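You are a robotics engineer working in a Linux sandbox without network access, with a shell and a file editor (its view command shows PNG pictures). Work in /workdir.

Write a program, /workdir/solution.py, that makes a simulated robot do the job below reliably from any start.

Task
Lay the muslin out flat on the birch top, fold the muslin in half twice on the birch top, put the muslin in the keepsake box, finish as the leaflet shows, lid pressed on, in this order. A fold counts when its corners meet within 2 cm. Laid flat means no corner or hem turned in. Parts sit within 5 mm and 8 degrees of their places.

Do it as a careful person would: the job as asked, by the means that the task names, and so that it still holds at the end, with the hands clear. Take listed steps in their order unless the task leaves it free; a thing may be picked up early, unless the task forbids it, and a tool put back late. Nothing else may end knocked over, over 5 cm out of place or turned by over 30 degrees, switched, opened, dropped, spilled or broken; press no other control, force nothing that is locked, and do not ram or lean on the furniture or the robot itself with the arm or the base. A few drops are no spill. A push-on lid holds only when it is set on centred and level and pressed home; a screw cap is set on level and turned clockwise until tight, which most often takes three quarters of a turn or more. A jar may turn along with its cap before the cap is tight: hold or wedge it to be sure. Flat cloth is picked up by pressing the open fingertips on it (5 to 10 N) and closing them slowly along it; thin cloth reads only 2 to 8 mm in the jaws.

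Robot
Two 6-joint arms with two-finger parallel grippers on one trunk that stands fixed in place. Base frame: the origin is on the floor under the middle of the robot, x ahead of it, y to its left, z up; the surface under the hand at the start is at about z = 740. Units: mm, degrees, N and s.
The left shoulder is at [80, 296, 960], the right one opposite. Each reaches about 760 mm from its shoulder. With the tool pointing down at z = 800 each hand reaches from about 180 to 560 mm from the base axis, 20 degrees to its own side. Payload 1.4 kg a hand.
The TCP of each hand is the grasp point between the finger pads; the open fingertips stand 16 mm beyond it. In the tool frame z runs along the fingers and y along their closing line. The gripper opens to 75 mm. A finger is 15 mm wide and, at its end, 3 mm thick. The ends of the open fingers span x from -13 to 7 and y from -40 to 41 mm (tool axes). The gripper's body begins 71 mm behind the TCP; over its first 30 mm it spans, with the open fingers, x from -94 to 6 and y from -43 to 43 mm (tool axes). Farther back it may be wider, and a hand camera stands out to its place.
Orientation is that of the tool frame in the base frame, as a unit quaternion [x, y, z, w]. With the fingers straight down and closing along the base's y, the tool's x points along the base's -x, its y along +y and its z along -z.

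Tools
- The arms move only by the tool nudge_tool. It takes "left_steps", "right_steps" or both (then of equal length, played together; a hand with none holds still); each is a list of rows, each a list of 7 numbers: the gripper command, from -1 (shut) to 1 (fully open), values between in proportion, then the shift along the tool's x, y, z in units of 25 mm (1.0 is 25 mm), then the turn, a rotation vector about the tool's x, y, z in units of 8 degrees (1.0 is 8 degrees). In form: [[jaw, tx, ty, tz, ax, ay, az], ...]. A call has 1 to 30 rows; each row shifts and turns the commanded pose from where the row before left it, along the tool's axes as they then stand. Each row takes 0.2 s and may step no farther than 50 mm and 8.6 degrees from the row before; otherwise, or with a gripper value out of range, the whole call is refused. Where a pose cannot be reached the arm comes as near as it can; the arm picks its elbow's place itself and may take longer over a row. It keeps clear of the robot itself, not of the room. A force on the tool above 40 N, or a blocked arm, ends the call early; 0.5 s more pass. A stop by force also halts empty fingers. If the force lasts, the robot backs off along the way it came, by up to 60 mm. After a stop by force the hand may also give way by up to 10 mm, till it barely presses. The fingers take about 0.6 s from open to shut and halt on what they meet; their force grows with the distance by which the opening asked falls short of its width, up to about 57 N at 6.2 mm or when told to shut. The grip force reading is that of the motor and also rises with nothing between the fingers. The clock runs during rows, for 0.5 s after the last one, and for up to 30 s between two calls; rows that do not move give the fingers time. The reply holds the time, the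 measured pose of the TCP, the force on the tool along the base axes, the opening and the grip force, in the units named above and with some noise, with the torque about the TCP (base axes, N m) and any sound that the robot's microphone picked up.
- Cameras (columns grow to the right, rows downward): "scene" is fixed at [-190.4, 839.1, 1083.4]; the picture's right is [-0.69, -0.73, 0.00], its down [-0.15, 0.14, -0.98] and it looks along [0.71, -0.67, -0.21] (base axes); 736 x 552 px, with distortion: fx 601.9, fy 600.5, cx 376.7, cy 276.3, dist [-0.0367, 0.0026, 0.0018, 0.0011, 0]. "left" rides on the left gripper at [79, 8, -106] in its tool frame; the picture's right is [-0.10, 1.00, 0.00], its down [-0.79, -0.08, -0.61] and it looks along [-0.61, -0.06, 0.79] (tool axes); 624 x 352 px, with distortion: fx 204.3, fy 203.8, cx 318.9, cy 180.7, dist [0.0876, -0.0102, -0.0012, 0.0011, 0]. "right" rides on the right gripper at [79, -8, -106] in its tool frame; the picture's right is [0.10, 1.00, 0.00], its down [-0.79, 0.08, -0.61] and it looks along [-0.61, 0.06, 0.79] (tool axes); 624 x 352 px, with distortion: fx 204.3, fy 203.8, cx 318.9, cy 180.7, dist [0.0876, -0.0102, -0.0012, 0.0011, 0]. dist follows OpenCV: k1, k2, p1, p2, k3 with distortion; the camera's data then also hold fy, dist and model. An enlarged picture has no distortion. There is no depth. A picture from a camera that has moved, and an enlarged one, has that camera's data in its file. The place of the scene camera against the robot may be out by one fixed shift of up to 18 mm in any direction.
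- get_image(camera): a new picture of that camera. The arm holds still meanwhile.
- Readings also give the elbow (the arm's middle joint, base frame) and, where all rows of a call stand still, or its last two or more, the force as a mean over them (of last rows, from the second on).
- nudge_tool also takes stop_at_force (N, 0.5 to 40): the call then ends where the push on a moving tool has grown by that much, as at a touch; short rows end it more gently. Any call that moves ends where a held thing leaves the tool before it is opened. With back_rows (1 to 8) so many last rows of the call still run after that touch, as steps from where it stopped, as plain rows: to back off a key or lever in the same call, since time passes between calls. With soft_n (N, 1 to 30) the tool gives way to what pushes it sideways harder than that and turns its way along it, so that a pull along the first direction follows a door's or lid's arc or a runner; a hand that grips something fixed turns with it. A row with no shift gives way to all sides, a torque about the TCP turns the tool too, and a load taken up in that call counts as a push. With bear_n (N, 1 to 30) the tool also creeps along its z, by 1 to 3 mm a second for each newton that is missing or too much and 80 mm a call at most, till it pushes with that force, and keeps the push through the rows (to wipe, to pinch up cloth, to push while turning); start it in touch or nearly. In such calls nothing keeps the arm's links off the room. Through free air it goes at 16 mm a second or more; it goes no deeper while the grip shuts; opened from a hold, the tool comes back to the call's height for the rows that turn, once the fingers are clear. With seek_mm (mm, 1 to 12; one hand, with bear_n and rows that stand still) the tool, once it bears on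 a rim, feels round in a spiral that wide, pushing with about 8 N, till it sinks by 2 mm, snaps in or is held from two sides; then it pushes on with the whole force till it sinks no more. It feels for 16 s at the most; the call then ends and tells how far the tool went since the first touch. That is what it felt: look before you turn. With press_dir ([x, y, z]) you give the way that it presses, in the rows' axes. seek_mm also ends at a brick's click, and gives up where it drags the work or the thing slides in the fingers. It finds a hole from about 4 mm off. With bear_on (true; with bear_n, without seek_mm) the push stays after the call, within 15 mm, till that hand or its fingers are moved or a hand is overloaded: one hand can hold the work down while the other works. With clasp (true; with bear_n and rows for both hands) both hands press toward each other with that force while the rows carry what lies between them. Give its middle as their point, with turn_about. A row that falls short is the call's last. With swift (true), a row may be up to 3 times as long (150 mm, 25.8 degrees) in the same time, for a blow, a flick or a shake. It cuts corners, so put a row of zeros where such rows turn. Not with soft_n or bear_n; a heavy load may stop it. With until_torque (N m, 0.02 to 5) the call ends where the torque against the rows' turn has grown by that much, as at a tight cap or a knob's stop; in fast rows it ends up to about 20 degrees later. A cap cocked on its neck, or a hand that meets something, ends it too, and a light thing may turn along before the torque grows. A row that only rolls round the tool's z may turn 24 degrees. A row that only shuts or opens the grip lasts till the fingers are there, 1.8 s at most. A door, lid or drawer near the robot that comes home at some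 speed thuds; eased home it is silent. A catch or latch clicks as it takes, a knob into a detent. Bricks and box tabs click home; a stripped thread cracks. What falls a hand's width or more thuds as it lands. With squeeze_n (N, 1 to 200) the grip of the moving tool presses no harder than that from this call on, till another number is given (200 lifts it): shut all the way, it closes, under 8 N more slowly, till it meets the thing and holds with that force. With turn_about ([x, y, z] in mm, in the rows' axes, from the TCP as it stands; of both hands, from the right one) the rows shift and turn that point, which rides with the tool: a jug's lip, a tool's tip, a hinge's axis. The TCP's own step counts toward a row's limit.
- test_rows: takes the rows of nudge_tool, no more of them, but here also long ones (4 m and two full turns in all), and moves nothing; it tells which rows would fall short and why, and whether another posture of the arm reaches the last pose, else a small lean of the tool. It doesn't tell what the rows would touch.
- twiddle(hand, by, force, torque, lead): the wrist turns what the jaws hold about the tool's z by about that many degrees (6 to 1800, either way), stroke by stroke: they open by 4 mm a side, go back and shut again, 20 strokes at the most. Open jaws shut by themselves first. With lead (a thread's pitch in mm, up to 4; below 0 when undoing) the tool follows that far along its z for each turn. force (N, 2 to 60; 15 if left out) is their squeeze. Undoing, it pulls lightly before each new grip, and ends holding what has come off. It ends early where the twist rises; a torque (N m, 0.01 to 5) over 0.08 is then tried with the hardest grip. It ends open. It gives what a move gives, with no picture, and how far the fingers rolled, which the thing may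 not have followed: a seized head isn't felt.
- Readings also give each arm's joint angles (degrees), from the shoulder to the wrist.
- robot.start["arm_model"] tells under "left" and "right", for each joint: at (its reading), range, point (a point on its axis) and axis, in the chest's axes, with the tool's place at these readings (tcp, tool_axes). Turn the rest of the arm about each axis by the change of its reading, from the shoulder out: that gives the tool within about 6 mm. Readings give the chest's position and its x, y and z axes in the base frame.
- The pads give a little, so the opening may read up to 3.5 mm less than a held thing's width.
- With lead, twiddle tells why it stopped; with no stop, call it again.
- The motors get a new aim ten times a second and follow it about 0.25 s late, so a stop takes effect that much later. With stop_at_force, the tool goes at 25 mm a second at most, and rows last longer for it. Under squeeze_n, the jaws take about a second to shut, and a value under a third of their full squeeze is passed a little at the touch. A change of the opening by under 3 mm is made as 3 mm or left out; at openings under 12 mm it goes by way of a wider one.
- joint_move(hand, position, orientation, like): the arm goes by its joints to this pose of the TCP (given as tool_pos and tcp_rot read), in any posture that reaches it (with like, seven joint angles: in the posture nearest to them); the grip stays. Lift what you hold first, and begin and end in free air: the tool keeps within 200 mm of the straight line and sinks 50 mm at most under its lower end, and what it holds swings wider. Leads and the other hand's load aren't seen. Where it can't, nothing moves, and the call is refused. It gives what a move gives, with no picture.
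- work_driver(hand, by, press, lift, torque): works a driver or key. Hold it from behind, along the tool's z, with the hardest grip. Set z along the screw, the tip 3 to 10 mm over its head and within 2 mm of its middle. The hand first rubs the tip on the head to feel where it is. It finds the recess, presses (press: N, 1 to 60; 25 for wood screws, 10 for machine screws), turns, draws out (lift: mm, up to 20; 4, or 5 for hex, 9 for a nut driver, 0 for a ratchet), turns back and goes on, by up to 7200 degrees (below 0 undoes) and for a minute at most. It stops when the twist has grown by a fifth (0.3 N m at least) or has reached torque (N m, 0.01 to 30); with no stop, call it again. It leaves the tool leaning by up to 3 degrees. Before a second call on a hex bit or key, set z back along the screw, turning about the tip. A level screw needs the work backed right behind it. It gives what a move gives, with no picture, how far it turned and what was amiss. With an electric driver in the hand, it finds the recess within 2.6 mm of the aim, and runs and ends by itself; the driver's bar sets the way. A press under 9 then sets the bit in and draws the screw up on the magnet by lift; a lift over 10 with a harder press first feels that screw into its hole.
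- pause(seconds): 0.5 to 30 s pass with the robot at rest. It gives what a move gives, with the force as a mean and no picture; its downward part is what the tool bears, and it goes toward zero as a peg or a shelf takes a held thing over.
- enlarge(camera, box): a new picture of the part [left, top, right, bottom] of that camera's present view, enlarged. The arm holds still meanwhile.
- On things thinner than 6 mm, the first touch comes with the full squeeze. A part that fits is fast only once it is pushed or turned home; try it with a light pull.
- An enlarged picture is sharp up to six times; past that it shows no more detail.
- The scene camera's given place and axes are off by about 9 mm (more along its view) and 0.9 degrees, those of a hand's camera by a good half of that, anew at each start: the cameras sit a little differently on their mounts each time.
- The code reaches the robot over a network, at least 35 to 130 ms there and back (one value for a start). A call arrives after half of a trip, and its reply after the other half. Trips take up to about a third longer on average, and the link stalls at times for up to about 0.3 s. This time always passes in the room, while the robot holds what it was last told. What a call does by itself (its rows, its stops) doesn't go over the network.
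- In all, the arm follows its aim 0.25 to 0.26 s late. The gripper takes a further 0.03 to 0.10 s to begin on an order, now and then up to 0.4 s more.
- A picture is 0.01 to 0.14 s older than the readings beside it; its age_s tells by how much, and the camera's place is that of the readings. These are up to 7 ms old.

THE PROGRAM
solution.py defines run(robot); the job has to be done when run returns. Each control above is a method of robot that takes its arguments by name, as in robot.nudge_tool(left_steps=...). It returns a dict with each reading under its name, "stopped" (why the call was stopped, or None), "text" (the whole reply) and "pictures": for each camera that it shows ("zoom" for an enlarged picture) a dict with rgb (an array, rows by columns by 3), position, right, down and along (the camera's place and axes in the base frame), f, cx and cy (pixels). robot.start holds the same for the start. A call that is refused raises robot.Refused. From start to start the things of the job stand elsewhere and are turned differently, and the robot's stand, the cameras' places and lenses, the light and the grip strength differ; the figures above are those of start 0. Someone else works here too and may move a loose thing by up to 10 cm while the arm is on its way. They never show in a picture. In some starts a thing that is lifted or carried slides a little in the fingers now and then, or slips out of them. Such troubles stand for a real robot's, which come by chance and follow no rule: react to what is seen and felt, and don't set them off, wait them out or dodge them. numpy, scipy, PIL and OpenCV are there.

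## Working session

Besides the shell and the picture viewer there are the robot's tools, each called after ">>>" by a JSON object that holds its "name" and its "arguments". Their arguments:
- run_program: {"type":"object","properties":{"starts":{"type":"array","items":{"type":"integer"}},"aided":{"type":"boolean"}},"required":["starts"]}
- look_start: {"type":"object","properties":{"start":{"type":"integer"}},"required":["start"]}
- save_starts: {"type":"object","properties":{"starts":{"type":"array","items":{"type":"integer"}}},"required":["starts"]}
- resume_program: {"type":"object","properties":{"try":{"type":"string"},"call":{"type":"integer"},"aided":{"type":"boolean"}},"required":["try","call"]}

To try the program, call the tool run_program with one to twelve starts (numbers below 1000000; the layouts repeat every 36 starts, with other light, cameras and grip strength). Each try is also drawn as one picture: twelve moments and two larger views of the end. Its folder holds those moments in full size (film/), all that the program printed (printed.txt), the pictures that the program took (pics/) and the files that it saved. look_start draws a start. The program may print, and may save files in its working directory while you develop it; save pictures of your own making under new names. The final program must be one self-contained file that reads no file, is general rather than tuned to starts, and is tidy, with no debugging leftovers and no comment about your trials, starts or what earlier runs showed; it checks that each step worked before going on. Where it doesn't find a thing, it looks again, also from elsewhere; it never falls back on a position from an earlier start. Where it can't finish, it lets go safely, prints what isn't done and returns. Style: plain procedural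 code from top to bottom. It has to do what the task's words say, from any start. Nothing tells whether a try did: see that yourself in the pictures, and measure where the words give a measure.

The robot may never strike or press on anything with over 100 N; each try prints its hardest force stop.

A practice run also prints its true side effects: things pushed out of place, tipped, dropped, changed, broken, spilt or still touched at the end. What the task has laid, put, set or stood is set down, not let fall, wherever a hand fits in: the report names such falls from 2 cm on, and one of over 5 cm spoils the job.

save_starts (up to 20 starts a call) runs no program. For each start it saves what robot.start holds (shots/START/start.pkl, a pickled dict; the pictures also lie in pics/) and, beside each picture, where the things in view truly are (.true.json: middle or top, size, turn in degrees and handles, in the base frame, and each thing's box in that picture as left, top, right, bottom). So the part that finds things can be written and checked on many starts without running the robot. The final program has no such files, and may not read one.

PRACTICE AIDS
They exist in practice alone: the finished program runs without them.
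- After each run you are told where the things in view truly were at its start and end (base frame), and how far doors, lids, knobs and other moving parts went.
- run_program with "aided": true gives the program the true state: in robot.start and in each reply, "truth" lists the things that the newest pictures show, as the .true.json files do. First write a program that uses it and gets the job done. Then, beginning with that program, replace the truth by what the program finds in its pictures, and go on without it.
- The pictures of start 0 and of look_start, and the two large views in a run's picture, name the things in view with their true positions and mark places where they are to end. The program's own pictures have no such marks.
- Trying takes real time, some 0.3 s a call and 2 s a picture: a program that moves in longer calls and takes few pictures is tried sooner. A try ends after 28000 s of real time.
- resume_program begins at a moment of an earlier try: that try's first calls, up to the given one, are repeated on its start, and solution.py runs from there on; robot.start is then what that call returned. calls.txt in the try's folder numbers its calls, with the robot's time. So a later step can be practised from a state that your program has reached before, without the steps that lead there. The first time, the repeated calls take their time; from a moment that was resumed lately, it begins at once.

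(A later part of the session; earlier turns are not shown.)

```bash
cd /workdir; python3 dev/st3.py 125 | cut -c1-900; for s in 0 2 3 6 8 15 33 35; do echo "=== $s"; grep -hE "variant|MEET|ERR|took|hung|laid|hangs|hands|dragged" runs/125_start$s/out.txt | cut -c1-250; done
```

```text
0 (27) !S 0:.21 L 1:.75 L 2:.92 g[-3,1,4,1] L 3:.96 g[8,2,2,1] 4:.99 g[3,2,-0,2] FLAT F 5:.49 g[1,3,2,3] once [  4 272 271 274 273   8.] watch [  4 276 268 275 267  12.] watch [ 4 15 72 15 71 84.] f twice [ 4 15 72 15 71 84.] watch [ 4 13 73 14 73 86.] took [ 3 13 74 14 74 87.] hung [ 8 37 67 35 63 36.] laid [10 48 54 40 46 16.] F stowed [10 49 56 41 47 16.] !?
1 (27) 0:.26 L 1:.57 L 2:.82 L 3:.94 g[11,8,3,36] 4:.95 g[7,3,3,34] L 5:.8 L 6:.84 g[2,6,1,28] 7:.85 g[1,9,1,27] L 8:.9 g[-5,27,12,12] 9:.92 g[-6,19,12,12] x l 10:.9 g[-3,19,11,4] L 11:.79 L 12:.83 g[9,4,12,14] 13:.85 g[17,5,12,16] L 14:.83 g[8,1,6,17] 15:.94 g[0,9,6,16] L 16:.94 g[2,20,5,11] 17:.96 g[-1,15,4,11] L 18:.96 g[9,8,1,24] !R 19:.97 g[2,3,2,24] L 20:.91 g[-0,27,10,6] 21:.93 g[1,13,10,6] L 22:.81 L 23:.87 g[4,8,12,16] 24:.88 g[2,15,12,13]
2 (0) 0:.22 L 1:.82 L 2:.96 g[17,10,5,7] !R !R 3:.97 g[19,4,3,7] x l 4:.97 g[20,4,8,11] L 5:.97 g[3,7,18,6] 6:.98 g[1,7,18,5] L 7:.99 g[12,12,2,2] 8:.99 g[5,3,1,3] FLAT F 9:.51 g[3,4,3,6] once [272 275   7   8 270 273.] watch [275 279   6   8 271 274.] watch [8 9 9 6 3 9.] f twice [8 9 9 6 3 9.] watch [ 8  8 11  6  4 10.] took [ 6  7 12  6  7 10.] hung [11 11 17  1 23 24.] laid [24 25 15  5 28 31.] F stowed [23 23 16  7 29 32.] !S
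3 (0) 0:.23 x l 1:.24 L 2:.61 L 3:.8 L 4:.96 g[6,10,3,6] 5:.97 g[4,4,2,5] FLAT F 6:.51 g[2,3,1,4] once [269 274   5   5 264 269.] watch [271 277   5   5 266 272.] watch [273 279   6   6 268 273.] watch [272 277   6   5 266 271.] watch [15 10  9  5  9  6.] f twice [15 10  9  5  9  6.] watch [15 10 12  5  7  6.] watch [15 10 12  5  7  6.] took [15 10 14  5  8  8.] hung [16 16 25  3 28 27.] laid [15 68 29 55 32 57.] F stowed [14 70 32 58 32 57.] !?
5 (27) 0:.21 x l 1:.22 x L 2:.23 L 3:.58 !R L 4:.67 x l 5:.65 L 6:.68 7:.59 L 8:.38 L 9:.73 !S L 10:.79 !R !R !R L 11:.93 g[15,4,3,11] !R !R 12:.95 g[5,-0,3,12] L 13:.97 g[5,5,8,1] 14:.96 g[5,5,6,4] FLAT F 15:.5 g[4,3,8,2] once [272 275   7   5 269 272.] watch [270 273   6   5 269 272.] watch [17 14 13  4  9 10.] f twice [17 14 13  4  9 10.] watch [13 13  6  4 11 10.] took [16 17 10  4 12 11.] hung [49 50 36  8 25 21.] laid [52 47 32  9 28 20.] F stowed [54 47 32  7 26 19.] 16:.15 L 17:.37 !F L 18:.3 L 19:.42 L 20:.82 L 21:.72
6 (0) 0:.27 L 1:.64 L 2:.82 L 3:.97 g[5,0,4,4] 4:.97 g[8,-0,5,4] L 5:.96 g[4,2,5,2] 6:.97 g[7,-0,5,2] FLAT F 7:.52 g[3,3,4,7] once [268 271   2   7 267 270.] watch [269 272   1   7 268 271.] watch [270 273   3   7 269 272.] watch [271 273   3   6 271 273.] watch [15  8  8  7  7  2.] f twice [15  8  8  7  7  2.] watch [7 2 8 6 4 6.] watch [ 8  5  9  7  7 11.] took [7 2 7 6 4 8.] hung [17 26  7  9 19 27.] laid [13 30 15 18 28 45.] F stowed [13 31 14 19 27 45.] !?
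8 (27) 0:.22 L 1:.64 L 2:.94 g[3,9,6,8] 3:.96 g[2,11,6,6] L 4:.96 g[7,11,3,5] 5:.96 g[4,9,2,5] L 6:.98 g[3,1,3,6] FLAT F 7:.5 g[3,2,4,3] once [269 273   1   8 269 273.] watch [272 277   2   9 270 276.] watch [270 275   2   9 269 274.] watch [270 274   2   9 270 274.] watch [10 12  7  6  6 10.] f twice [10 12  7  6  6 10.] watch [ 9 11  9  6  7 12.] watch [ 9 12  9  6  7 11.] watch [ 9 12 11  6  8 13.] watch [ 9 12 12  6  9 14.] took [ 7 11 14  7 14 20.] hung [20 19 23  8 42 42.] laid [13 16  9  9 16 14.] F stowed [13 16  8  8 16 14.]
10 (0) 0:.2 x l 1:.21 x L 2:.21 L 3:.46 L 4:.89 g[9,8,10,-0] 5:.92 g[6,8,11,-1] L 6:.93 g[13,-1,5,4] 7:.97 g[13,4,2,4] L 8:.96 g[-1,3,15,3] L 9:.98 g[17,4,-2,2] 10:.98 g[19,3,0,3] L 11:.95 g[1,1,16,2] L 12:.98 g[16,2,1,1] 13:.98 g[20,1,3,3] L 14:.96 g[5,5,17,1] 15:.95 g[5,3,18,2] L 16:.98 g[17,3,3,3] 17:.98 g[19,2,4,5] L 18:.96 g[3,9,17,0] 19:.97 g[2,8,19,1] L 20:.94 g[17,1,-1,4] 21:.96 g[19,-0,5,-1] L 22:.95 g[1,7,17,-0] 23:.96 g[0,1,17,0] L 24:.94 g[17,3,0,-0] 25:.94 g[18,2,2,0] L 26:.95 g[-0,1,18,1]
15 (27) !F 0:.24 x l 1:.25 L 2:.74 !R L 3:.86 g[13,-9,12,7] !R !R !R 4:.94 g[19,2,6,5] L 5:.97 g[8,4,13,4] 6:.97 g[8,3,13,5] L 7:.95 g[10,8,3,4] !F 8:.98 g[8,6,3,3] FLAT F 9:.51 g[5,6,1,7] once [269 269   9   6 260 260.] watch [270 271   9   8 261 262.] watch [271 272   9   7 262 263.] watch [ 7  4 14  6 10 11.] f twice [ 7  4 14  6 10 11.] watch [ 6  4 14  6 11 12.] watch [ 6  3 14  5 11 12.] took [ 6  4 14  4 14 14.] hung [15 27 18 13 30 39.] laid [ 6 50 15 44 12 43.] F stowed [ 6 51 13 45 12 45.] !S !R !R !R !R !F
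21 (0) 0:.24 L 1:.62 L 2:.65 L 3:.75 !R !R !R L 4:.83 x l 5:.84 x L 6:.82 x l 7:.8 x L 8:.81 x l 9:.83 x L 10:.84 x l 11:.84 !R !R L 12:.85 g[-2,6,15,25] 13:.88 g[10,7,18,21] L 14:.83 x l 15:.79 x L 16:.79 x l 17:.8 x L 18:.82 x l 19:.81 x L 20:.8 L 21:.97 g[2,1,9,19] L 22:.92 g[23,6,2,4] !R !R 23:.92 g[22,10,3,3] L 24:.99 g[4,2,4,25] L 25:.82 x l 26:.81 27:.77 L 28:.97 g[8,4,2,17]
33 (0) 0:.27 L 1:.56 L 2:.59 3:.59 L 4:.51 x L 5:.48 g[21,9,1,11] L 6:.7 L 7:.97 g[9,5,4,1] 8:.97 g[11,8,3,1] L 9:.97 g[7,7,2,3] 10:.97 g[10,5,2,3] L 11:.97 g[6,4,2,5] 12:.97 g[7,6,2,5] FLAT F 13:.5 g[4,2,4,18] once [ 13 286 261 276 251  28.] 14:.5 g[5,2,3,19] L 15:.47 g[9,1,9,8] L 16:.35 L 17:.43 g[18,3,5,10] L 18:.82 L 19:.93 g[-0,13,2,5] 20:.95 g[-4,5,2,5] FLAT F 21:.5 g[5,3,8,5] once [ 26 283 272 277 269  28.] watch [ 32 260 249 273 265  29.] !R !R watch [28 26 34  3 31 29.] f twice [28 26 34  3 31 29.] watch [27 25 33  3 31 29.] took [24 22 33  4 31 29.] hung [27 39 56 13 38 28.] laid [30 42 63 18 46 33.] F stowed [31 43 62 19 45 31.] !R
35 (27) 0:.2 x l 1:.23 L 2:.72 L 3:.98 g[4,12,2,0] 4:.99 g[1,6,2,-1] FLAT F 5:.52 g[1,2,5,1] once [275 278   3   6 273 276.] watch [277 280   3   7 275 278.] watch [274 277   7   6 275 277.] watch [11 11  2  4 12 13.] f twice [11 11  2  4 12 13.] watch [ 9  9  5  5 11 12.] watch [ 9  8  5  4 11 11.] took [ 6  5  6  4  9 10.] hung [35 23 14 16 23 15.] laid [42 33 16 16 29 24.] F stowed [40 30 11 18 32 25.] !S !?
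=== 0
[0 t0] variant 27
[249 t315] fold hangs muslin (500,-45,20) (503,-47,26) (514,227,20) (500,226,19) 0.09 894.0 {}
[249 t315]    hands [507.2 210.2 882.8] [503.7 -31.5 883. ] [ 0.5 -0.2 -0.9]
[255 t323] MEET once [  4. 272. 271. 274. 273.   8.]
[283 t367]    dragged -80 8 27 [ 0.3  0.1 -0.5] [-0.2  0.2 -0.3] slopes [ 0.  -0.1  0.   0.4  2.   1.8  0.8 -0.2 -0.2 -0.2 -0.2 -0.2 -0.1 -0.  -0.1 -0.1 -0.1 -0.2 -0.2 -0.1] F [(24, 17), (24, 17), (17, 15), (16, 13), (14, 14), (14, 16), (14, 19), (15
[288 t373] MEET watch [  4. 276. 268. 275. 267.  12.]
[306 t387]    took 2.8 [0.1 1.5 6.4] (65, np.float64(22.325966002264604), 10, -50)
[306 t387] took muslin (429,314,2) (430,316,4) (325,570,14) (321,558,-13) 0.48 764.0 {}
[322 t404] MEET watch [ 4. 15. 72. 15. 71. 84.]
[322 t404] MEET twice [ 4. 15. 72. 15. 71. 84.]
[322 t404] ERR twice [[4, -14, -6], [6, -13, -3], [5, -27, 0], [-15, 54, 9]]
[338 t429]    dragged -65 8 1 [-0.2 -1.2 -0.1] [-0.2 -0.1  0. ] slopes [ 0.1 -0.  -0.   0.7  1.6  0.8  0.3  0.  -0.3] F [(19, 20), (18, 20), (16, 18), (16, 18), (18, 22)]
[343 t435] MEET watch [ 4. 13. 73. 14. 73. 86.]
[363 t450]    took 7.8 [-0.4  1.1  6.9] (65, np.float64(18.66434137680679), 10, -50)
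[363 t450] took muslin (366,445,1) (368,447,2) (373,434,2) (323,505,7) 0.23 767.0 {}
[363 t450] MEET took [ 3. 13. 74. 14. 74. 87.]
[364 t452] hung muslin (326,515,116) (323,508,116) (351,490,104) (366,462,121) 0.11 973.0 {}
[364 t452] MEET hung [ 8. 37. 67. 35. 63. 36.]
[367 t458] laid muslin (547,618,5) (556,613,6) (594,626,5) (599,621,19) 0.21 791.0 {}
[367 t458] MEET laid [10. 48. 54. 40. 46. 16.]
[369 t458]    laid at [-37.5  22.1  26.9]
[376 t469] MEET stowed [10. 49. 56. 41. 47. 16.]
[376 t469] ERR stowed [[-28, -1, -4], [-19, -6, -2], [20, 7, -4], [26, 1, 10]]
=== 2
[0 t0] variant 0
[325 t414] fold hangs muslin (519,238,27) (501,-36,30) (502,-37,24) (509,230,27) 0.1 901.0 {}
[325 t414]    hands [508.3 219.4 888.9] [503.3 -24.  885.1] [ 0.5 -0.1 -0.9]
[331 t422] MEET once [272. 275.   7.   8. 270. 273.]
[360 t466]    dragged -80 8 27 [-0.5 -0.2  0.3] [ 0.2  0.3 -0.3] slopes [-0.  -0.  -0.   0.5  1.6  0.7 -0.  -0.4 -0.1 -0.2 -0.2 -0.2 -0.1 -0.1 -0.1 -0.  -0.1 -0.3 -0.1 -0. ] F [(24, 14), (23, 15), (18, 11), (17, 11), (16, 12), (15, 13), (15, 14), (16
[365 t472] MEET watch [275. 279.   6.   8. 271. 274.]
[383 t485]    took 2.0 [-1.   0.6  7.7] (65, np.float64(19.507324174658166), 10, -50)
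[383 t485] took muslin (339,560,17) (428,304,1) (424,299,5) (335,556,12) 0.5 763.0 {}
[399 t502] MEET watch [8. 9. 9. 6. 3. 9.]
[399 t502] MEET twice [8. 9. 9. 6. 3. 9.]
[399 t502] ERR twice [[2, -6, 0], [0, 2, 0], [-5, 0, 0], [3, 4, 2]]
[416 t527]    dragged -65 8 -2 [-0.8 -0.9  1.2] [-0.   0.3  0.1] slopes [ 0.1  0.2  0.2  0.5  0.7  0.3  0.1 -0.  -0.1 -0.2] F [(18, 16), (16, 14), (15, 13), (16, 14), (17, 14)]
[421 t533] MEET watch [ 8.  8. 11.  6.  4. 10.]
[439 t550]    took 3.2 [-1.5 -1.9  8.8] (65, np.float64(16.218788016277585), 10, -50)
[439 t550] took muslin (370,427,1) (367,432,1) (363,428,1) (365,438,3) 0.25 772.0 {}
[439 t550] MEET took [ 6.  7. 12.  6.  7. 10.]
[440 t553] hung muslin (323,480,108) (312,480,108) (312,479,107) (329,475,123) 0.09 987.0 {}
[440 t553] MEET hung [11. 11. 17.  1. 23. 24.]
[443 t559] laid muslin (584,612,5) (576,589,4) (571,591,5) (598,606,6) 0.21 804.0 {}
[443 t559] MEET laid [24. 25. 15.  5. 28. 31.]
[445 t559]    laid at [-34.7  -2.7  34.1]
[452 t570] MEET stowed [23. 23. 16.  7. 29. 32.]
[452 t570] ERR stowed [[3, 11, 0], [-7, -10, -2], [-13, -6, 0], [17, 5, 2]]
=== 3
[0 t0] variant 0
[250 t326] fold hangs muslin (512,235,25) (497,-36,30) (497,-41,22) (495,226,22) 0.11 898.0 {}
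[250 t326]    hands [505.7 211.8 886.4] [502.3 -28.9 885.7] [ 0.5 -0.1 -0.9]
[256 t334] MEET once [269. 274.   5.   5. 264. 269.]
[284 t379]    dragged -80 8 27 [-0.9 -0.4  1. ] [-0.1 -0.   0.2] slopes [-0.2 -0.2  0.   0.4  2.8  2.1  0.9 -0.4 -0.5 -0.4 -0.4 -0.3 -0.2 -0.2 -0.4 -0.  -0.  -0.2 -0.2 -0.1] F [(24, 16), (24, 17), (18, 13), (16, 12), (15, 12), (14, 16), (14, 15), (15
[289 t385] MEET watch [271. 277.   5.   5. 266. 272.]
[300 t399]    dragged -75 8 16 [-1.3 -0.6  0.7] [-0.4  0.3  0.7] slopes [-0.3 -0.3 -0.3 -0.3] F [(19, 20), (20, 21)]
[305 t406] MEET watch [273. 279.   6.   6. 268. 273.]
[320 t424]    dragged -70 8 10 [-2.3  1.9 -1. ] [0.6 1.  0.3] slopes [ 0.4  0.5 -0.6 -0.8 -0.6 -0.5] F [(16, 17), (20, 18), (22, 22)]
[325 t430] MEET watch [272. 277.   6.   5. 266. 271.]
[343 t444]    took 2.0 [-0.5  1.1  6.7] (65, np.float64(24.26709849969957), 10, -50)
[343 t444] took muslin (332,571,12) (441,325,2) (444,321,1) (333,565,10) 0.49 761.0 {}
[358 t462] MEET watch [15. 10.  9.  5.  9.  6.]
[358 t462] MEET twice [15. 10.  9.  5.  9.  6.]
[358 t462] ERR twice [[-2, -8, 0], [2, 7, -2], [0, 2, -2], [0, 0, 4]]
[374 t487]    dragged -65 8 4 [-1.1 -2.1  1.8] [-0.4  0.1 -0.1] slopes [ 0.1  0.1  0.1  0.8  1.4  0.9  0.  -0.1 -0.1] F [(20, 18), (19, 18), (17, 15), (17, 15), (18, 16)]
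[379 t493] MEET watch [15. 10. 12.  5.  7.  6.]
[390 t507]    dragged -75 8 15 [-0.8 -0.6  1.5] [-0.6  0.2  0.4] slopes [ 0.3  0.1 -0.3 -0.3] F [(18, 17), (20, 20)]
[395 t513] MEET watch [15. 10. 12.  5.  7.  6.]
[413 t527]    took 7.9 [0.1 1.8 6.1] (65, np.float64(26.703657336884824), 10, -50)
[413 t527] took muslin (391,441,4) (388,455,1) (388,450,1) (386,453,8) 0.26 761.0 {}
[413 t527] MEET took [15. 10. 14.  5.  8.  8.]
[414 t530] hung muslin (349,494,86) (334,498,89) (335,501,89) (354,505,108) 0.1 971.0 {}
[414 t530] MEET hung [16. 16. 25.  3. 28. 27.]
[417 t536] laid muslin (613,587,5) (601,578,5) (546,578,5) (594,609,5) 0.21 796.0 {}
[417 t536] MEET laid [15. 68. 29. 55. 32. 57.]
[419 t536]    laid at [-34.7  -1.4  31.8]
[426 t546] MEET stowed [14. 70. 32. 58. 32. 57.]
[426 t546] ERR stowed [[26, -2, 0], [14, -9, 0], [-44, -10, 0], [4, 21, 0]]
=== 6
[0 t0] variant 0
[262 t357] fold hangs muslin (507,235,31) (518,-36,24) (497,-38,21) (508,229,23) 0.11 899.0 {}
[262 t357]    hands [505.  216.7 887.3] [504.4 -29.6 881.8] [ 0.5 -0.1 -0.9]
[268 t365] MEET once [268. 271.   2.   7. 267. 270.]
[296 t410]    dragged -80 8 25 [-1.1  0.1  0.9] [ 0.2  0.4 -0.2] slopes [ 0.1  0.1  0.5  0.6  1.9  0.9 -0.4 -0.6 -0.6 -0.6 -0.4 -0.3 -0.2 -0.2 -0.2 -0.3 -0.1 -0.4 -0.3 -0.2] F [(24, 14), (23, 16), (18, 12), (17, 14), (16, 14), (16, 16), (16, 17), (16
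[301 t417] MEET watch [269. 272.   1.   7. 268. 271.]
[317 t436]    dragged -75 8 17 [-3.4  2.1  0.2] [0.3 0.8 0.6] slopes [-0.3 -0.3 -0.5 -0.4 -0.4 -0.4 -0.5] F [(19, 21), (20, 20), (21, 21), (21, 24)]
[322 t442] MEET watch [270. 273.   3.   7. 269. 272.]
[335 t459]    dragged -70 8 10 [-2.4  2.6 -1. ] [0.1 0.6 0.6] slopes [-0.6 -0.5 -0.5 -0.5 -0.5 -0.3] F [(18, 20), (23, 24), (24, 27)]
[340 t465] MEET watch [271. 273.   3.   6. 271. 273.]
[358 t480]    took 2.0 [-0.1  1.1  7.5] (65, np.float64(24.70338028527129), 10, -50)
[358 t480] took muslin (334,566,7) (451,325,16) (448,321,13) (336,567,6) 0.5 761.0 {}
[373 t498] MEET watch [15.  8.  8.  7.  7.  2.]
[373 t498] MEET twice [15.  8.  8.  7.  7.  2.]
[373 t498] ERR twice [[-7, -3, 2], [7, 2, -1], [0, 0, -1], [0, 1, 0]]
[391 t524]    dragged -65 8 1 [-2.5 -1.4  1.6] [-0.4  0.6 -0.1] slopes [ 0.   0.  -0.1  1.1  2.3  1.4  0.3 -0.4 -0.6 -0.7] F [(21, 18), (19, 19), (17, 16), (16, 15), (17, 16)]
[396 t531] MEET watch [7. 2. 8. 6. 4. 6.]
[407 t545]    dragged -70 8 15 [-1.4 -1.6  1.3] [-0.8  0.3  0.4] slopes [-0.4 -0.3 -0.2 -0.6] F [(18, 17), (20, 20)]
[412 t551] MEET watch [ 8.  5.  9.  7.  7. 11.]
[431 t570]    took 3.1 [-1.2  1.1  8.3] (65, np.float64(23.54566229612641), 10, -50)
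[431 t570] took muslin (383,439,12) (388,443,10) (384,438,10) (385,446,11) 0.25 768.0 {}
[431 t570] MEET took [7. 2. 7. 6. 4. 8.]
[432 t572] hung muslin (342,479,97) (336,494,93) (330,501,92) (346,481,102) 0.09 974.0 {}
[432 t572] MEET hung [17. 26.  7.  9. 19. 27.]
[435 t579] laid muslin (597,599,5) (584,600,5) (567,599,10) (612,600,5) 0.21 791.0 {}
[435 t579] MEET laid [13. 30. 15. 18. 28. 45.]
[437 t579]    laid at [-34.3  -1.1  29. ]
[444 t589] MEET stowed [13. 31. 14. 19. 27. 45.]
[444 t589] ERR stowed [[8, 0, -1], [-6, 0, -1], [-23, -1, 4], [21, 1, -1]]
=== 8
[0 t0] variant 27
[277 t357] fold hangs muslin (513,231,29) (510,-40,32) (506,-43,20) (514,228,24) 0.09 899.0 {}
[277 t357]    hands [507.4 213.7 886.1] [506.  -30.3 885.8] [ 0.5 -0.2 -0.9]
[283 t365] MEET once [269. 273.   1.   8. 269. 273.]
[311 t408]    dragged -80 8 26 [-1.9 -0.7  1.5] [0.  0.1 0.5] slopes [ 0.  -0.3 -0.2  0.7  2.7  0.9 -0.1 -0.5 -0.6 -0.3 -0.5 -0.3 -0.4 -0.2 -0.2 -0.4 -0.4 -0.5 -0.3 -0.3] F [(24, 16), (23, 15), (18, 11), (16, 12), (16, 13), (15, 16), (15, 17), (16, 1
[316 t414] MEET watch [272. 277.   2.   9. 270. 276.]
[329 t430]    dragged -75 8 15 [-2.   1.3  1.1] [0.1 0.4 0.6] slopes [-0.4 -0.4 -0.4 -0.3 -0.3 -0.3] F [(20, 22), (21, 23), (22, 25)]
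[334 t436] MEET watch [270. 275.   2.   9. 269. 274.]
[347 t452]    dragged -70 8 10 [-3.9  2.3 -0.3] [0.6 1.  0.3] slopes [-0.5 -0.3 -0.6 -0.6 -0.6 -0.5] F [(18, 19), (22, 22), (24, 25)]
[352 t458] MEET watch [270. 274.   2.   9. 270. 274.]
[370 t471]    took 2.0 [ 0.2 -0.5  7.6] (65, np.float64(24.709991653599587), 10, -50)
[370 t471] took muslin (336,564,7) (447,323,5) (455,322,1) (338,566,6) 0.5 760.0 {}
[385 t488] MEET watch [10. 12.  7.  6.  6. 10.]
[385 t488] MEET twice [10. 12.  7.  6.  6. 10.]
[385 t488] ERR twice [[-5, -2, 4], [1, 2, -3], [3, -3, -5], [1, 2, 3]]
[404 t515]    dragged -65 8 1 [-2.8 -0.6  2.5] [-0.2  0.6  0.2] slopes [-0.1 -0.4 -0.4  0.9  2.2  1.6  0.4 -0.4 -0.4 -0.5 -0.6 -0.6] F [(22, 19), (20, 18), (18, 14), (17, 15), (18, 16), (18, 18)]
[409 t521] MEET watch [ 9. 11.  9.  6.  7. 12.]
[420 t534]    dragged -70 8 9 [-0.7 -1.1  2. ] [-0.3  0.4  0.5] slopes [-0.3 -0.2 -0.5 -0.4] F [(19, 20), (21, 21)]
[425 t540] MEET watch [ 9. 12.  9.  6.  7. 11.]
[443 t553]    took 8.5 [0.7 1.  5.9] (65, np.float64(25.02717802986939), 10, -50)
[443 t553] took muslin (384,439,11) (388,444,3) (392,440,1) (388,449,9) 0.26 760.0 {}
[450 t563] MEET watch [ 9. 12. 11.  6.  8. 13.]
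[468 t576]    took 8.2 [0.2 1.6 6.5] (65, np.float64(24.91931984852549), 10, -50)
[468 t576] took muslin (384,440,11) (388,444,3) (392,440,1) (388,451,9) 0.26 761.0 {}
[475 t586] MEET watch [ 9. 12. 12.  6.  9. 14.]
[493 t603]    took 3.1 [-1.8 -2.4 10.1] (65, np.float64(25.195837218977672), 10, -50)
[493 t603] took muslin (385,443,9) (388,444,3) (392,439,1) (387,457,7) 0.25 766.0 {}
[493 t603] MEET took [ 7. 11. 14.  7. 14. 20.]
[494 t606] hung muslin (361,501,111) (344,501,101) (348,507,98) (374,501,130) 0.1 981.0 {}
[494 t606] MEET hung [20. 19. 23.  8. 42. 42.]
[497 t612] laid muslin (600,631,5) (592,621,5) (585,626,5) (593,637,5) 0.21 799.0 {}
[497 t612] MEET laid [13. 16.  9.  9. 16. 14.]
[499 t612]    laid at [-37.2  24.4  29.6]
[506 t621] MEET stowed [13. 16.  8.  8. 16. 14.]
[506 t621] ERR stowed [[7, 2, 0], [-1, -8, 0], [-7, -3, 0], [1, 8, 0]]
=== 15
[0 t0] variant 27
[333 t418] fold hangs muslin (494,234,38) (493,-38,26) (489,-37,30) (493,224,33) 0.11 906.0 {}
[333 t418]    hands [495.5 214.1 893.1] [489.9 -26.9 886.2] [ 0.5 -0.2 -0.9]
[339 t426] MEET once [269. 269.   9.   6. 260. 260.]
[367 t470]    dragged -80 8 26 [-1.4  1.7 -1.2] [ 0.4  0.2 -0.2] slopes [ 0.1  0.1  0.4  0.7  1.9  0.9  0.1 -0.4 -0.5 -0.4 -0.5 -0.2 -0.3 -0.3 -0.1 -0.1  0.  -0.2 -0.  -0. ] F [(24, 18), (21, 16), (15, 16), (13, 14), (12, 16), (11, 18), (11, 18), (11
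[372 t476] MEET watch [270. 271.   9.   8. 261. 262.]
[383 t489]    dragged -70 8 9 [-1.3  0.1 -1.3] [-0.5  0.2  0.6] slopes [-0.3 -0.2 -0.4 -0.4] F [(13, 23), (15, 26)]
[388 t496] MEET watch [271. 272.   9.   7. 262. 263.]
[406 t509]    took 2.0 [-1.1 -2.1  9.8] (65, np.float64(20.70973473755394), 10, -50)
[406 t509] took muslin (277,563,7) (377,314,16) (371,311,13) (282,557,6) 0.49 768.0 {}
[423 t527] MEET watch [ 7.  4. 14.  6. 10. 11.]
[423 t527] MEET twice [ 7.  4. 14.  6. 10. 11.]
[423 t527] ERR twice [[-2, -5, 0], [3, -1, 2], [-2, -2, -2], [0, 9, 0]]
[442 t552]    dragged -65 8 4 [-1.1  1.  -0.3] [ 0.2 -0.   0.3] slopes [-0.2  0.1  0.3  0.6  0.7 -0.2 -0.2 -0.1 -0.3] F [(11, 20), (11, 24), (11, 21), (12, 25), (14, 24)]
[447 t559] MEET watch [ 6.  4. 14.  6. 11. 12.]
[462 t576]    dragged -30 8 -2 [-7.8 -0.5 -1.3] [0.3 2.4 0.2] slopes [ 0.1  0.1 -0.9 -1.2 -0.9] F [(12, 20), (15, 25), (17, 30)]
[467 t582] MEET watch [ 6.  3. 14.  5. 11. 12.]
[485 t600]    took 4.3 [-0.7  1.1  7.6] (65, np.float64(18.809906177138785), 10, -50)
[485 t600] took muslin (332,431,11) (337,434,10) (334,432,8) (329,445,10) 0.26 769.0 {}
[485 t600] MEET took [ 6.  4. 14.  4. 14. 14.]
[486 t602] hung muslin (318,483,105) (309,493,99) (299,501,99) (320,477,122) 0.1 974.0 {}
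[486 t602] MEET hung [15. 27. 18. 13. 30. 39.]
[489 t608] laid muslin (560,633,5) (558,627,5) (527,596,5) (555,626,17) 0.2 784.0 {}
[489 t608] MEET laid [ 6. 50. 15. 44. 12. 43.]
[491 t608]    laid at [-29.   25.1  28.3]
[498 t618] MEET stowed [ 6. 51. 13. 45. 12. 45.]
[498 t618] ERR stowed [[10, 12, -3], [8, 6, -3], [-23, -26, -3], [4, 7, 8]]
=== 33
[0 t0] variant 0
[183 t235]    dragged -105 8 80 [ 3.  -0.5 -0.3] [-0.4 -0.5  0.6] slopes [-0.3 -0.3  0.3  0.8  0.8  0.5  0.  -0.5 -0.5 -0.6 -0.3 -0.4 -0.5 -0.2 -0.3] F [(24, 12), (24, 13), (24, 14), (24, 12), (24, 11), (24, 10), (24, 10), (24, 10)]
[427 t562] fold hangs muslin (487,246,27) (507,235,33) (488,-40,52) (486,-17,27) 0.11 900.0 {}
[427 t562]    hands [489.7 229.5 886.6] [490.6  -8.9 883.3] [ 0.5 -0.1 -0.9]
[433 t570] MEET once [ 13. 286. 261. 276. 251.  28.]
[588 t786] fold hangs muslin (476,248,25) (494,243,36) (494,-33,29) (466,-22,31) 0.14 898.0 {}
[588 t786]    hands [490.1 229.  887.5] [490.9  -9.8 884.7] [ 0.5 -0.1 -0.9]
[594 t793] MEET once [ 26. 283. 272. 277. 269.  28.]
[622 t837]    dragged -80 -20 27 [0.9 0.4 2.2] [-0.   0.   0.1] slopes [ 0.1  0.   0.1 -0.1  0.1  0.  -0.1 -0.1  0.  -0.2  0.  -0.  -0.1 -0.1 -0.1 -0.   0.  -0.1 -0.   0.1] F [(24, 10), (24, 9), (20, 10), (17, 11), (15, 9), (13, 10), (11, 8), (10, 8)
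[627 t843] MEET watch [ 32. 260. 249. 273. 265.  29.]
[646 t862]    took 3.2 [-0.2  1.4  7.1] (65, np.float64(27.31998618285185), 10, -50)
[646 t862] took muslin (204,533,-27) (213,564,2) (347,322,6) (319,316,1) 0.49 762.0 {}
[665 t883] MEET watch [28. 26. 34.  3. 31. 29.]
[665 t883] MEET twice [28. 26. 34.  3. 31. 29.]
[665 t883] ERR twice [[0, 2, 19], [11, -2, -6], [9, -3, -4], [-19, 3, -9]]
[683 t908]    dragged -50 -20 -12 [-0.7  1.   3.3] [ 0.2 -0.   0.7] slopes [ 0.   0.2 -0.3 -0.3 -0.4 -0.1 -0.1 -0.2  0.1  0.3] F [(10, 4), (10, 7), (11, 8), (12, 10), (14, 11)]
[688 t915] MEET watch [27. 25. 33.  3. 31. 29.]
[707 t929]    took 2.6 [-1.8 -1.  10.5] (105, np.float64(15.173178426352663), 15, -50)
[707 t929] took muslin (298,454,26) (308,452,4) (306,449,6) (277,448,1) 0.25 766.0 {}
[707 t929] MEET took [24. 22. 33.  4. 31. 29.]
[708 t932] hung muslin (287,485,123) (274,502,107) (263,509,104) (236,505,110) 0.09 984.0 {}
[708 t932] MEET hung [27. 39. 56. 13. 38. 28.]
[711 t938] laid muslin (492,612,43) (497,604,14) (482,598,5) (471,567,5) 0.21 794.0 {}
[711 t938] MEET laid [30. 42. 63. 18. 46. 33.]
[713 t938]    laid at [-37.2  -0.9  30.6]
[720 t948] MEET stowed [31. 43. 62. 19. 45. 31.]
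[720 t948] ERR stowed [[6, 16, 28], [11, 9, -2], [-3, 2, -12], [-14, -27, -12]]
=== 35
[0 t0] variant 27
[236 t299] fold hangs muslin (506,232,20) (483,-39,25) (506,-48,26) (522,228,28) 0.12 897.0 {}
[236 t299]    hands [505.  211.7 885.1] [502.  -29.3 884.5] [ 0.5 -0.1 -0.9]
[242 t307] MEET once [275. 278.   3.   6. 273. 276.]
[270 t352]    dragged -80 8 26 [-0.5  2.4  0.8] [-0.   0.3  0.1] slopes [-0.3 -0.3  0.4  0.5  3.   1.6  0.3 -0.4 -0.4 -0.2 -0.2 -0.2 -0.3 -0.2 -0.2 -0.2 -0.3 -0.1 -0.3 -0. ] F [(24, 16), (24, 16), (18, 11), (16, 12), (15, 13), (14, 14), (15, 16), (15
[275 t359] MEET watch [277. 280.   3.   7. 275. 278.]
[285 t370]    dragged -70 8 11 [-1.2 -1.5  0.3] [-0.   0.3 -0.3] slopes [ 0.1 -0.1 -0.3] F [(19, 17), (20, 17)]
[290 t377] MEET watch [274. 277.   7.   6. 275. 277.]
[308 t390]    took 2.3 [-0.9 -0.7  9.1] (65, np.float64(20.271503860405446), 10, -50)
[308 t390] took muslin (329,566,15) (426,310,1) (430,309,6) (330,565,16) 0.49 766.0 {}
[323 t408] MEET watch [11. 11.  2.  4. 12. 13.]
[323 t408] MEET twice [11. 11.  2.  4. 12. 13.]
[323 t408] ERR twice [[-2, -5, 0], [1, 6, -1], [5, 4, 1], [-4, -5, -1]]
[339 t432]    dragged -65 8 2 [ 0.9 -0.4  1.7] [-0.3  0.2 -0.3] slopes [ 0.1  0.1 -0.2  0.4  1.6  1.   0.1 -0.3 -0.3] F [(19, 15), (18, 17), (16, 13), (17, 13), (18, 15)]
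[344 t438] MEET watch [ 9.  9.  5.  5. 11. 12.]
[354 t450]    dragged -70 8 15 [-1.7 -2.1  1.4] [-0.5  0.   0.1] slopes [ 0.3  0.3 -0.2] F [(18, 15), (19, 16)]
[359 t456] MEET watch [ 9.  8.  5.  4. 11. 11.]
[379 t475]    took 3.2 [0.  1.3 6.9] (65, np.float64(21.151377793327484), 10, -50)
[379 t475] took muslin (378,435,4) (375,439,1) (379,439,2) (376,430,1) 0.25 760.0 {}
[379 t475] MEET took [ 6.  5.  6.  4.  9. 10.]
[380 t478] hung muslin (358,485,107) (326,497,99) (342,499,99) (346,485,99) 0.1 974.0 {}
[380 t478] MEET hung [35. 23. 14. 16. 23. 15.]
[383 t484] laid muslin (608,619,11) (575,594,4) (577,610,4) (601,607,4) 0.21 798.0 {}
[383 t484] MEET laid [42. 33. 16. 16. 29. 24.]
[385 t484]    laid at [-35.2  25.5  34.2]
[392 t494] MEET stowed [40. 30. 11. 18. 32. 25.]
[392 t494] ERR stowed [[16, 10, 4], [-16, -14, -2], [-13, 4, -2], [12, 1, -1]]
```

```bash
cd /workdir && for s in 1 10 21; do echo "=== $s"; grep -hE "STATE|UNCURL" runs/125_start$s/out.txt | cut -c1-120 | head -34; done; cd dev; python3 vl3.py 125 1:1:17,21:2:18 8
```

```text
=== 1
[185 t247]    STATE 3:22,8,15(11) 0:1,9,1(8) 2:3,-2,6(3) 1:28,39,0(36)
[198 t259]    UNCURL left 3 open 0.6 ends z 1.5 corner in 0 up 4
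[217 t280]    UNCURL right 0 open 0.0 ends z 0.7 corner in -6 up -1
[221 t286]    STATE 3:6,5,9(7) 0:-3,5,1(3) 2:0,0,6(3) 1:26,34,1(34)
[269 t370]    STATE 3:5,2,13(2) 0:35,22,5(6) 2:-1,-1,7(1) 1:15,20,5(28)
[282 t382]    UNCURL right 0 open 1.5 ends z 3.8 corner in 9 up 1
[292 t396]    STATE 3:3,2,13(1) 0:30,12,7(9) 2:-2,-1,7(1) 1:16,20,5(27)
[315 t438]    STATE 2:-8,1,9(-5) 1:18,25,11(27) 3:13,0,1(12) 0:38,20,1(12)
[328 t450]    UNCURL right 1 open 1.5 ends z 1.3 corner in -0 up -0
[338 t464]    STATE 2:-9,0,9(-6) 1:17,14,1(19) 3:12,-1,1(12) 0:37,18,1(12)
[354 t484]    STATE 2:-8,3,10(-3) 1:17,15,1(19) 3:7,4,1(11) 0:27,15,1(4)
[402 t574]    STATE 2:10,1,8(9) 1:27,45,13(4) 3:9,6,1(12) 0:35,21,1(14)
[415 t586]    UNCURL left 2 open 0.0 ends z 0.7 corner in 5 up 2
[419 t591]    STATE 2:19,5,1(17) 1:27,46,11(5) 3:9,4,1(12) 0:33,23,1(16)
[443 t633]    STATE 3:6,10,10(8) 0:32,11,4(1) 2:7,1,12(6) 1:16,18,9(17)
[456 t646]    UNCURL left 3 open 0.0 ends z 1.8 corner in -2 up -2
[460 t651]    STATE 3:-2,2,9(0) 0:6,6,4(9) 2:5,2,12(6) 1:11,22,9(16)
[483 t698]    STATE 2:-2,4,12(2) 1:13,21,7(20) 3:1,2,1(5) 0:4,5,1(11)
[496 t711]    UNCURL right 1 open 0.0 ends z 1.1 corner in 2 up -1
[500 t717]    STATE 2:-6,4,12(-1) 1:12,14,1(15) 3:0,1,1(4) 0:2,4,1(11)
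[524 t760]    STATE 3:10,12,13(9) 0:7,3,15(8) 2:0,-2,6(1) 1:22,24,1(24)
[537 t773]    UNCURL left 3 open 0.9 ends z 1.4 corner in 1 up 8
[557 t794]    UNCURL right 0 open 0.0 ends z 3.0 corner in -7 up -2
[561 t800]    STATE 3:2,2,5(2) 0:1,1,9(3) 2:0,-1,6(2) 1:21,25,1(24)
[583 t841]    STATE 2:-9,6,2(-0) 1:28,25,22(27) 3:8,1,4(10) 0:32,13,1(6)
[596 t854]    UNCURL right 1 open 1.8 ends z 4.0 corner in -2 up 16
[606 t867]    STATE 2:-7,8,2(1) 1:10,6,1(13) 3:8,3,4(10) 0:31,12,2(6)
[655 t948]    STATE 2:3,3,10(4) 1:31,16,6(8) 3:10,5,1(12) 0:32,21,1(16)
[668 t960]    UNCURL right 1 open 2.1 ends z 2.5 corner in 1 up -2
[678 t975]    STATE 2:-1,2,11(2) 1:32,18,5(15) 3:8,6,1(12) 0:33,17,1(13)
=== 10
[203 t255]    STATE 0:3,4,1(9) 1:10,0,15(8) 3:8,6,10(10) 2:-5,1,3(-0)
[217 t267]    UNCURL left 0 open 0.0 ends z 2.2 corner in -0 up -1
[231 t281]    UNCURL right 1 open 1.5 ends z 4.8 corner in 1 up 10
[241 t294]    STATE 0:4,2,1(6) 1:8,0,10(8) 3:8,5,10(11) 2:-8,1,3(-1)
[264 t336]    STATE 3:-2,18,4(13) 2:-12,11,2(-1) 0:3,2,7(5) 1:0,-1,1(4)
[277 t348]    UNCURL left 3 open 1.5 ends z 1.6 corner in 1 up 4
[287 t362]    STATE 3:6,14,8(13) 2:-5,6,1(4) 0:0,1,7(2) 1:-2,-1,1(4)
[310 t402]    STATE 0:-2,-2,6(-1) 1:2,-2,14(3) 3:9,10,9(15) 2:1,6,9(3)
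[332 t443]    STATE 3:5,17,2(17) 2:-2,2,1(4) 0:-2,-2,7(-2) 1:0,-2,1(2)
[346 t456]    UNCURL left 3 open 0.0 ends z 1.5 corner in -0 up -1
[350 t462]    STATE 3:11,15,1(19) 2:-3,2,1(3) 0:-2,-2,7(0) 1:-4,1,1(3)
[373 t500]    STATE 0:-1,0,14(1) 1:3,-2,13(1) 3:10,13,14(16) 2:3,2,9(2)
[395 t536]    STATE 3:6,15,1(16) 2:-2,1,1(2) 0:1,-2,1(1) 1:0,-2,2(1)
[408 t548]    UNCURL left 3 open 0.0 ends z 1.3 corner in -2 up -1
[412 t554]    STATE 3:14,13,1(20) 2:-4,1,1(1) 0:-1,-2,1(3) 1:-2,0,2(3)
[436 t595]    STATE 0:3,2,14(5) 1:8,0,13(5) 3:11,12,15(17) 2:1,1,9(1)
[449 t607]    UNCURL left 0 open 1.1 ends z 1.3 corner in 2 up 2
[470 t629]    UNCURL right 1 open 0.0 ends z 0.6 corner in 28 up 12
[474 t635]    STATE 0:5,1,11(5) 1:6,0,13(3) 3:12,13,16(18) 2:-1,1,8(2)
[498 t672]    STATE 3:6,16,1(17) 2:-1,1,1(3) 0:2,1,5(3) 1:1,0,1(3)
[511 t684]    UNCURL left 3 open 1.5 ends z 2.1 corner in -8 up -1
[521 t698]    STATE 3:11,14,1(19) 2:-3,1,1(2) 0:2,0,4(4) 1:0,2,1(5)
[545 t736]    STATE 0:2,4,13(3) 1:12,2,13(9) 3:11,14,14(17) 2:0,1,7(0)
[559 t749]    UNCURL right 1 open 1.5 ends z 2.4 corner in 1 up 12
[568 t762]    STATE 0:0,4,12(2) 1:10,0,13(8) 3:11,15,14(19) 2:0,-1,7(1)
[592 t799]    STATE 3:6,15,1(17) 2:-2,-1,1(1) 0:-6,3,2(-1) 1:16,1,1(4)
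[605 t812]    UNCURL left 3 open 1.1 ends z 1.6 corner in -1 up -2
[615 t826]    STATE 3:12,16,1(19) 2:-4,-1,1(-0) 0:0,3,1(5) 1:6,2,1(-1)
[637 t866]    STATE 0:-1,3,13(1) 1:2,3,11(7) 3:13,17,13(17) 2:-2,0,7(-0)
[651 t879]    UNCURL right 1 open 0.0 ends z 2.0 corner in -21 up 7
[655 t885]    STATE 0:-2,4,13(0) 1:0,-1,10(1) 3:13,17,13(17) 2:-1,0,7(0)
[679 t922]    STATE 3:6,16,1(17) 2:-1,1,1(3) 0:-2,0,3(0) 1:12,-1,1(-0)
[692 t934]    UNCURL left 3 open 0.0 ends z 1.2 corner in 2 up -1
[696 t940]    STATE 3:12,13,1(18) 2:-1,0,1(2) 0:-3,2,2(2) 1:10,1,1(0)
=== 21
[365 t493]    STATE 1:14,-12,1(-2) 0:-10,14,1(6) 2:3,18,2(15) 3:14,21,1(25)
[379 t507]    UNCURL right 0 open 1.8 ends z 0.5 corner in -2 up 3
[389 t521]    STATE 1:36,10,1(10) 0:12,3,1(7) 2:4,21,2(18) 3:13,16,1(21)
[539 t732]    STATE 1:-4,6,1(2) 0:3,-3,1(1) 2:5,5,1(9) 3:11,15,1(19)
[561 t768]    STATE 2:28,5,10(23) 3:17,38,1(6) 1:-2,3,6(2) 0:2,2,6(4)
[575 t782]    UNCURL left 2 open 0.0 ends z 4.4 corner in 1 up 6
[590 t797]    UNCURL right 3 open 1.8 ends z 1.5 corner in 3 up -1
[600 t812]    STATE 2:25,6,10(22) 3:11,30,2(10) 1:-3,5,6(3) 0:2,2,7(3)
[626 t852]    STATE 1:-1,5,1(4) 0:1,-2,1(2) 2:1,1,1(4) 3:23,24,0(25)
[715 t991]    STATE 1:6,13,9(8) 0:1,1,1(4) 2:-3,1,1(2) 3:8,10,1(17)
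```

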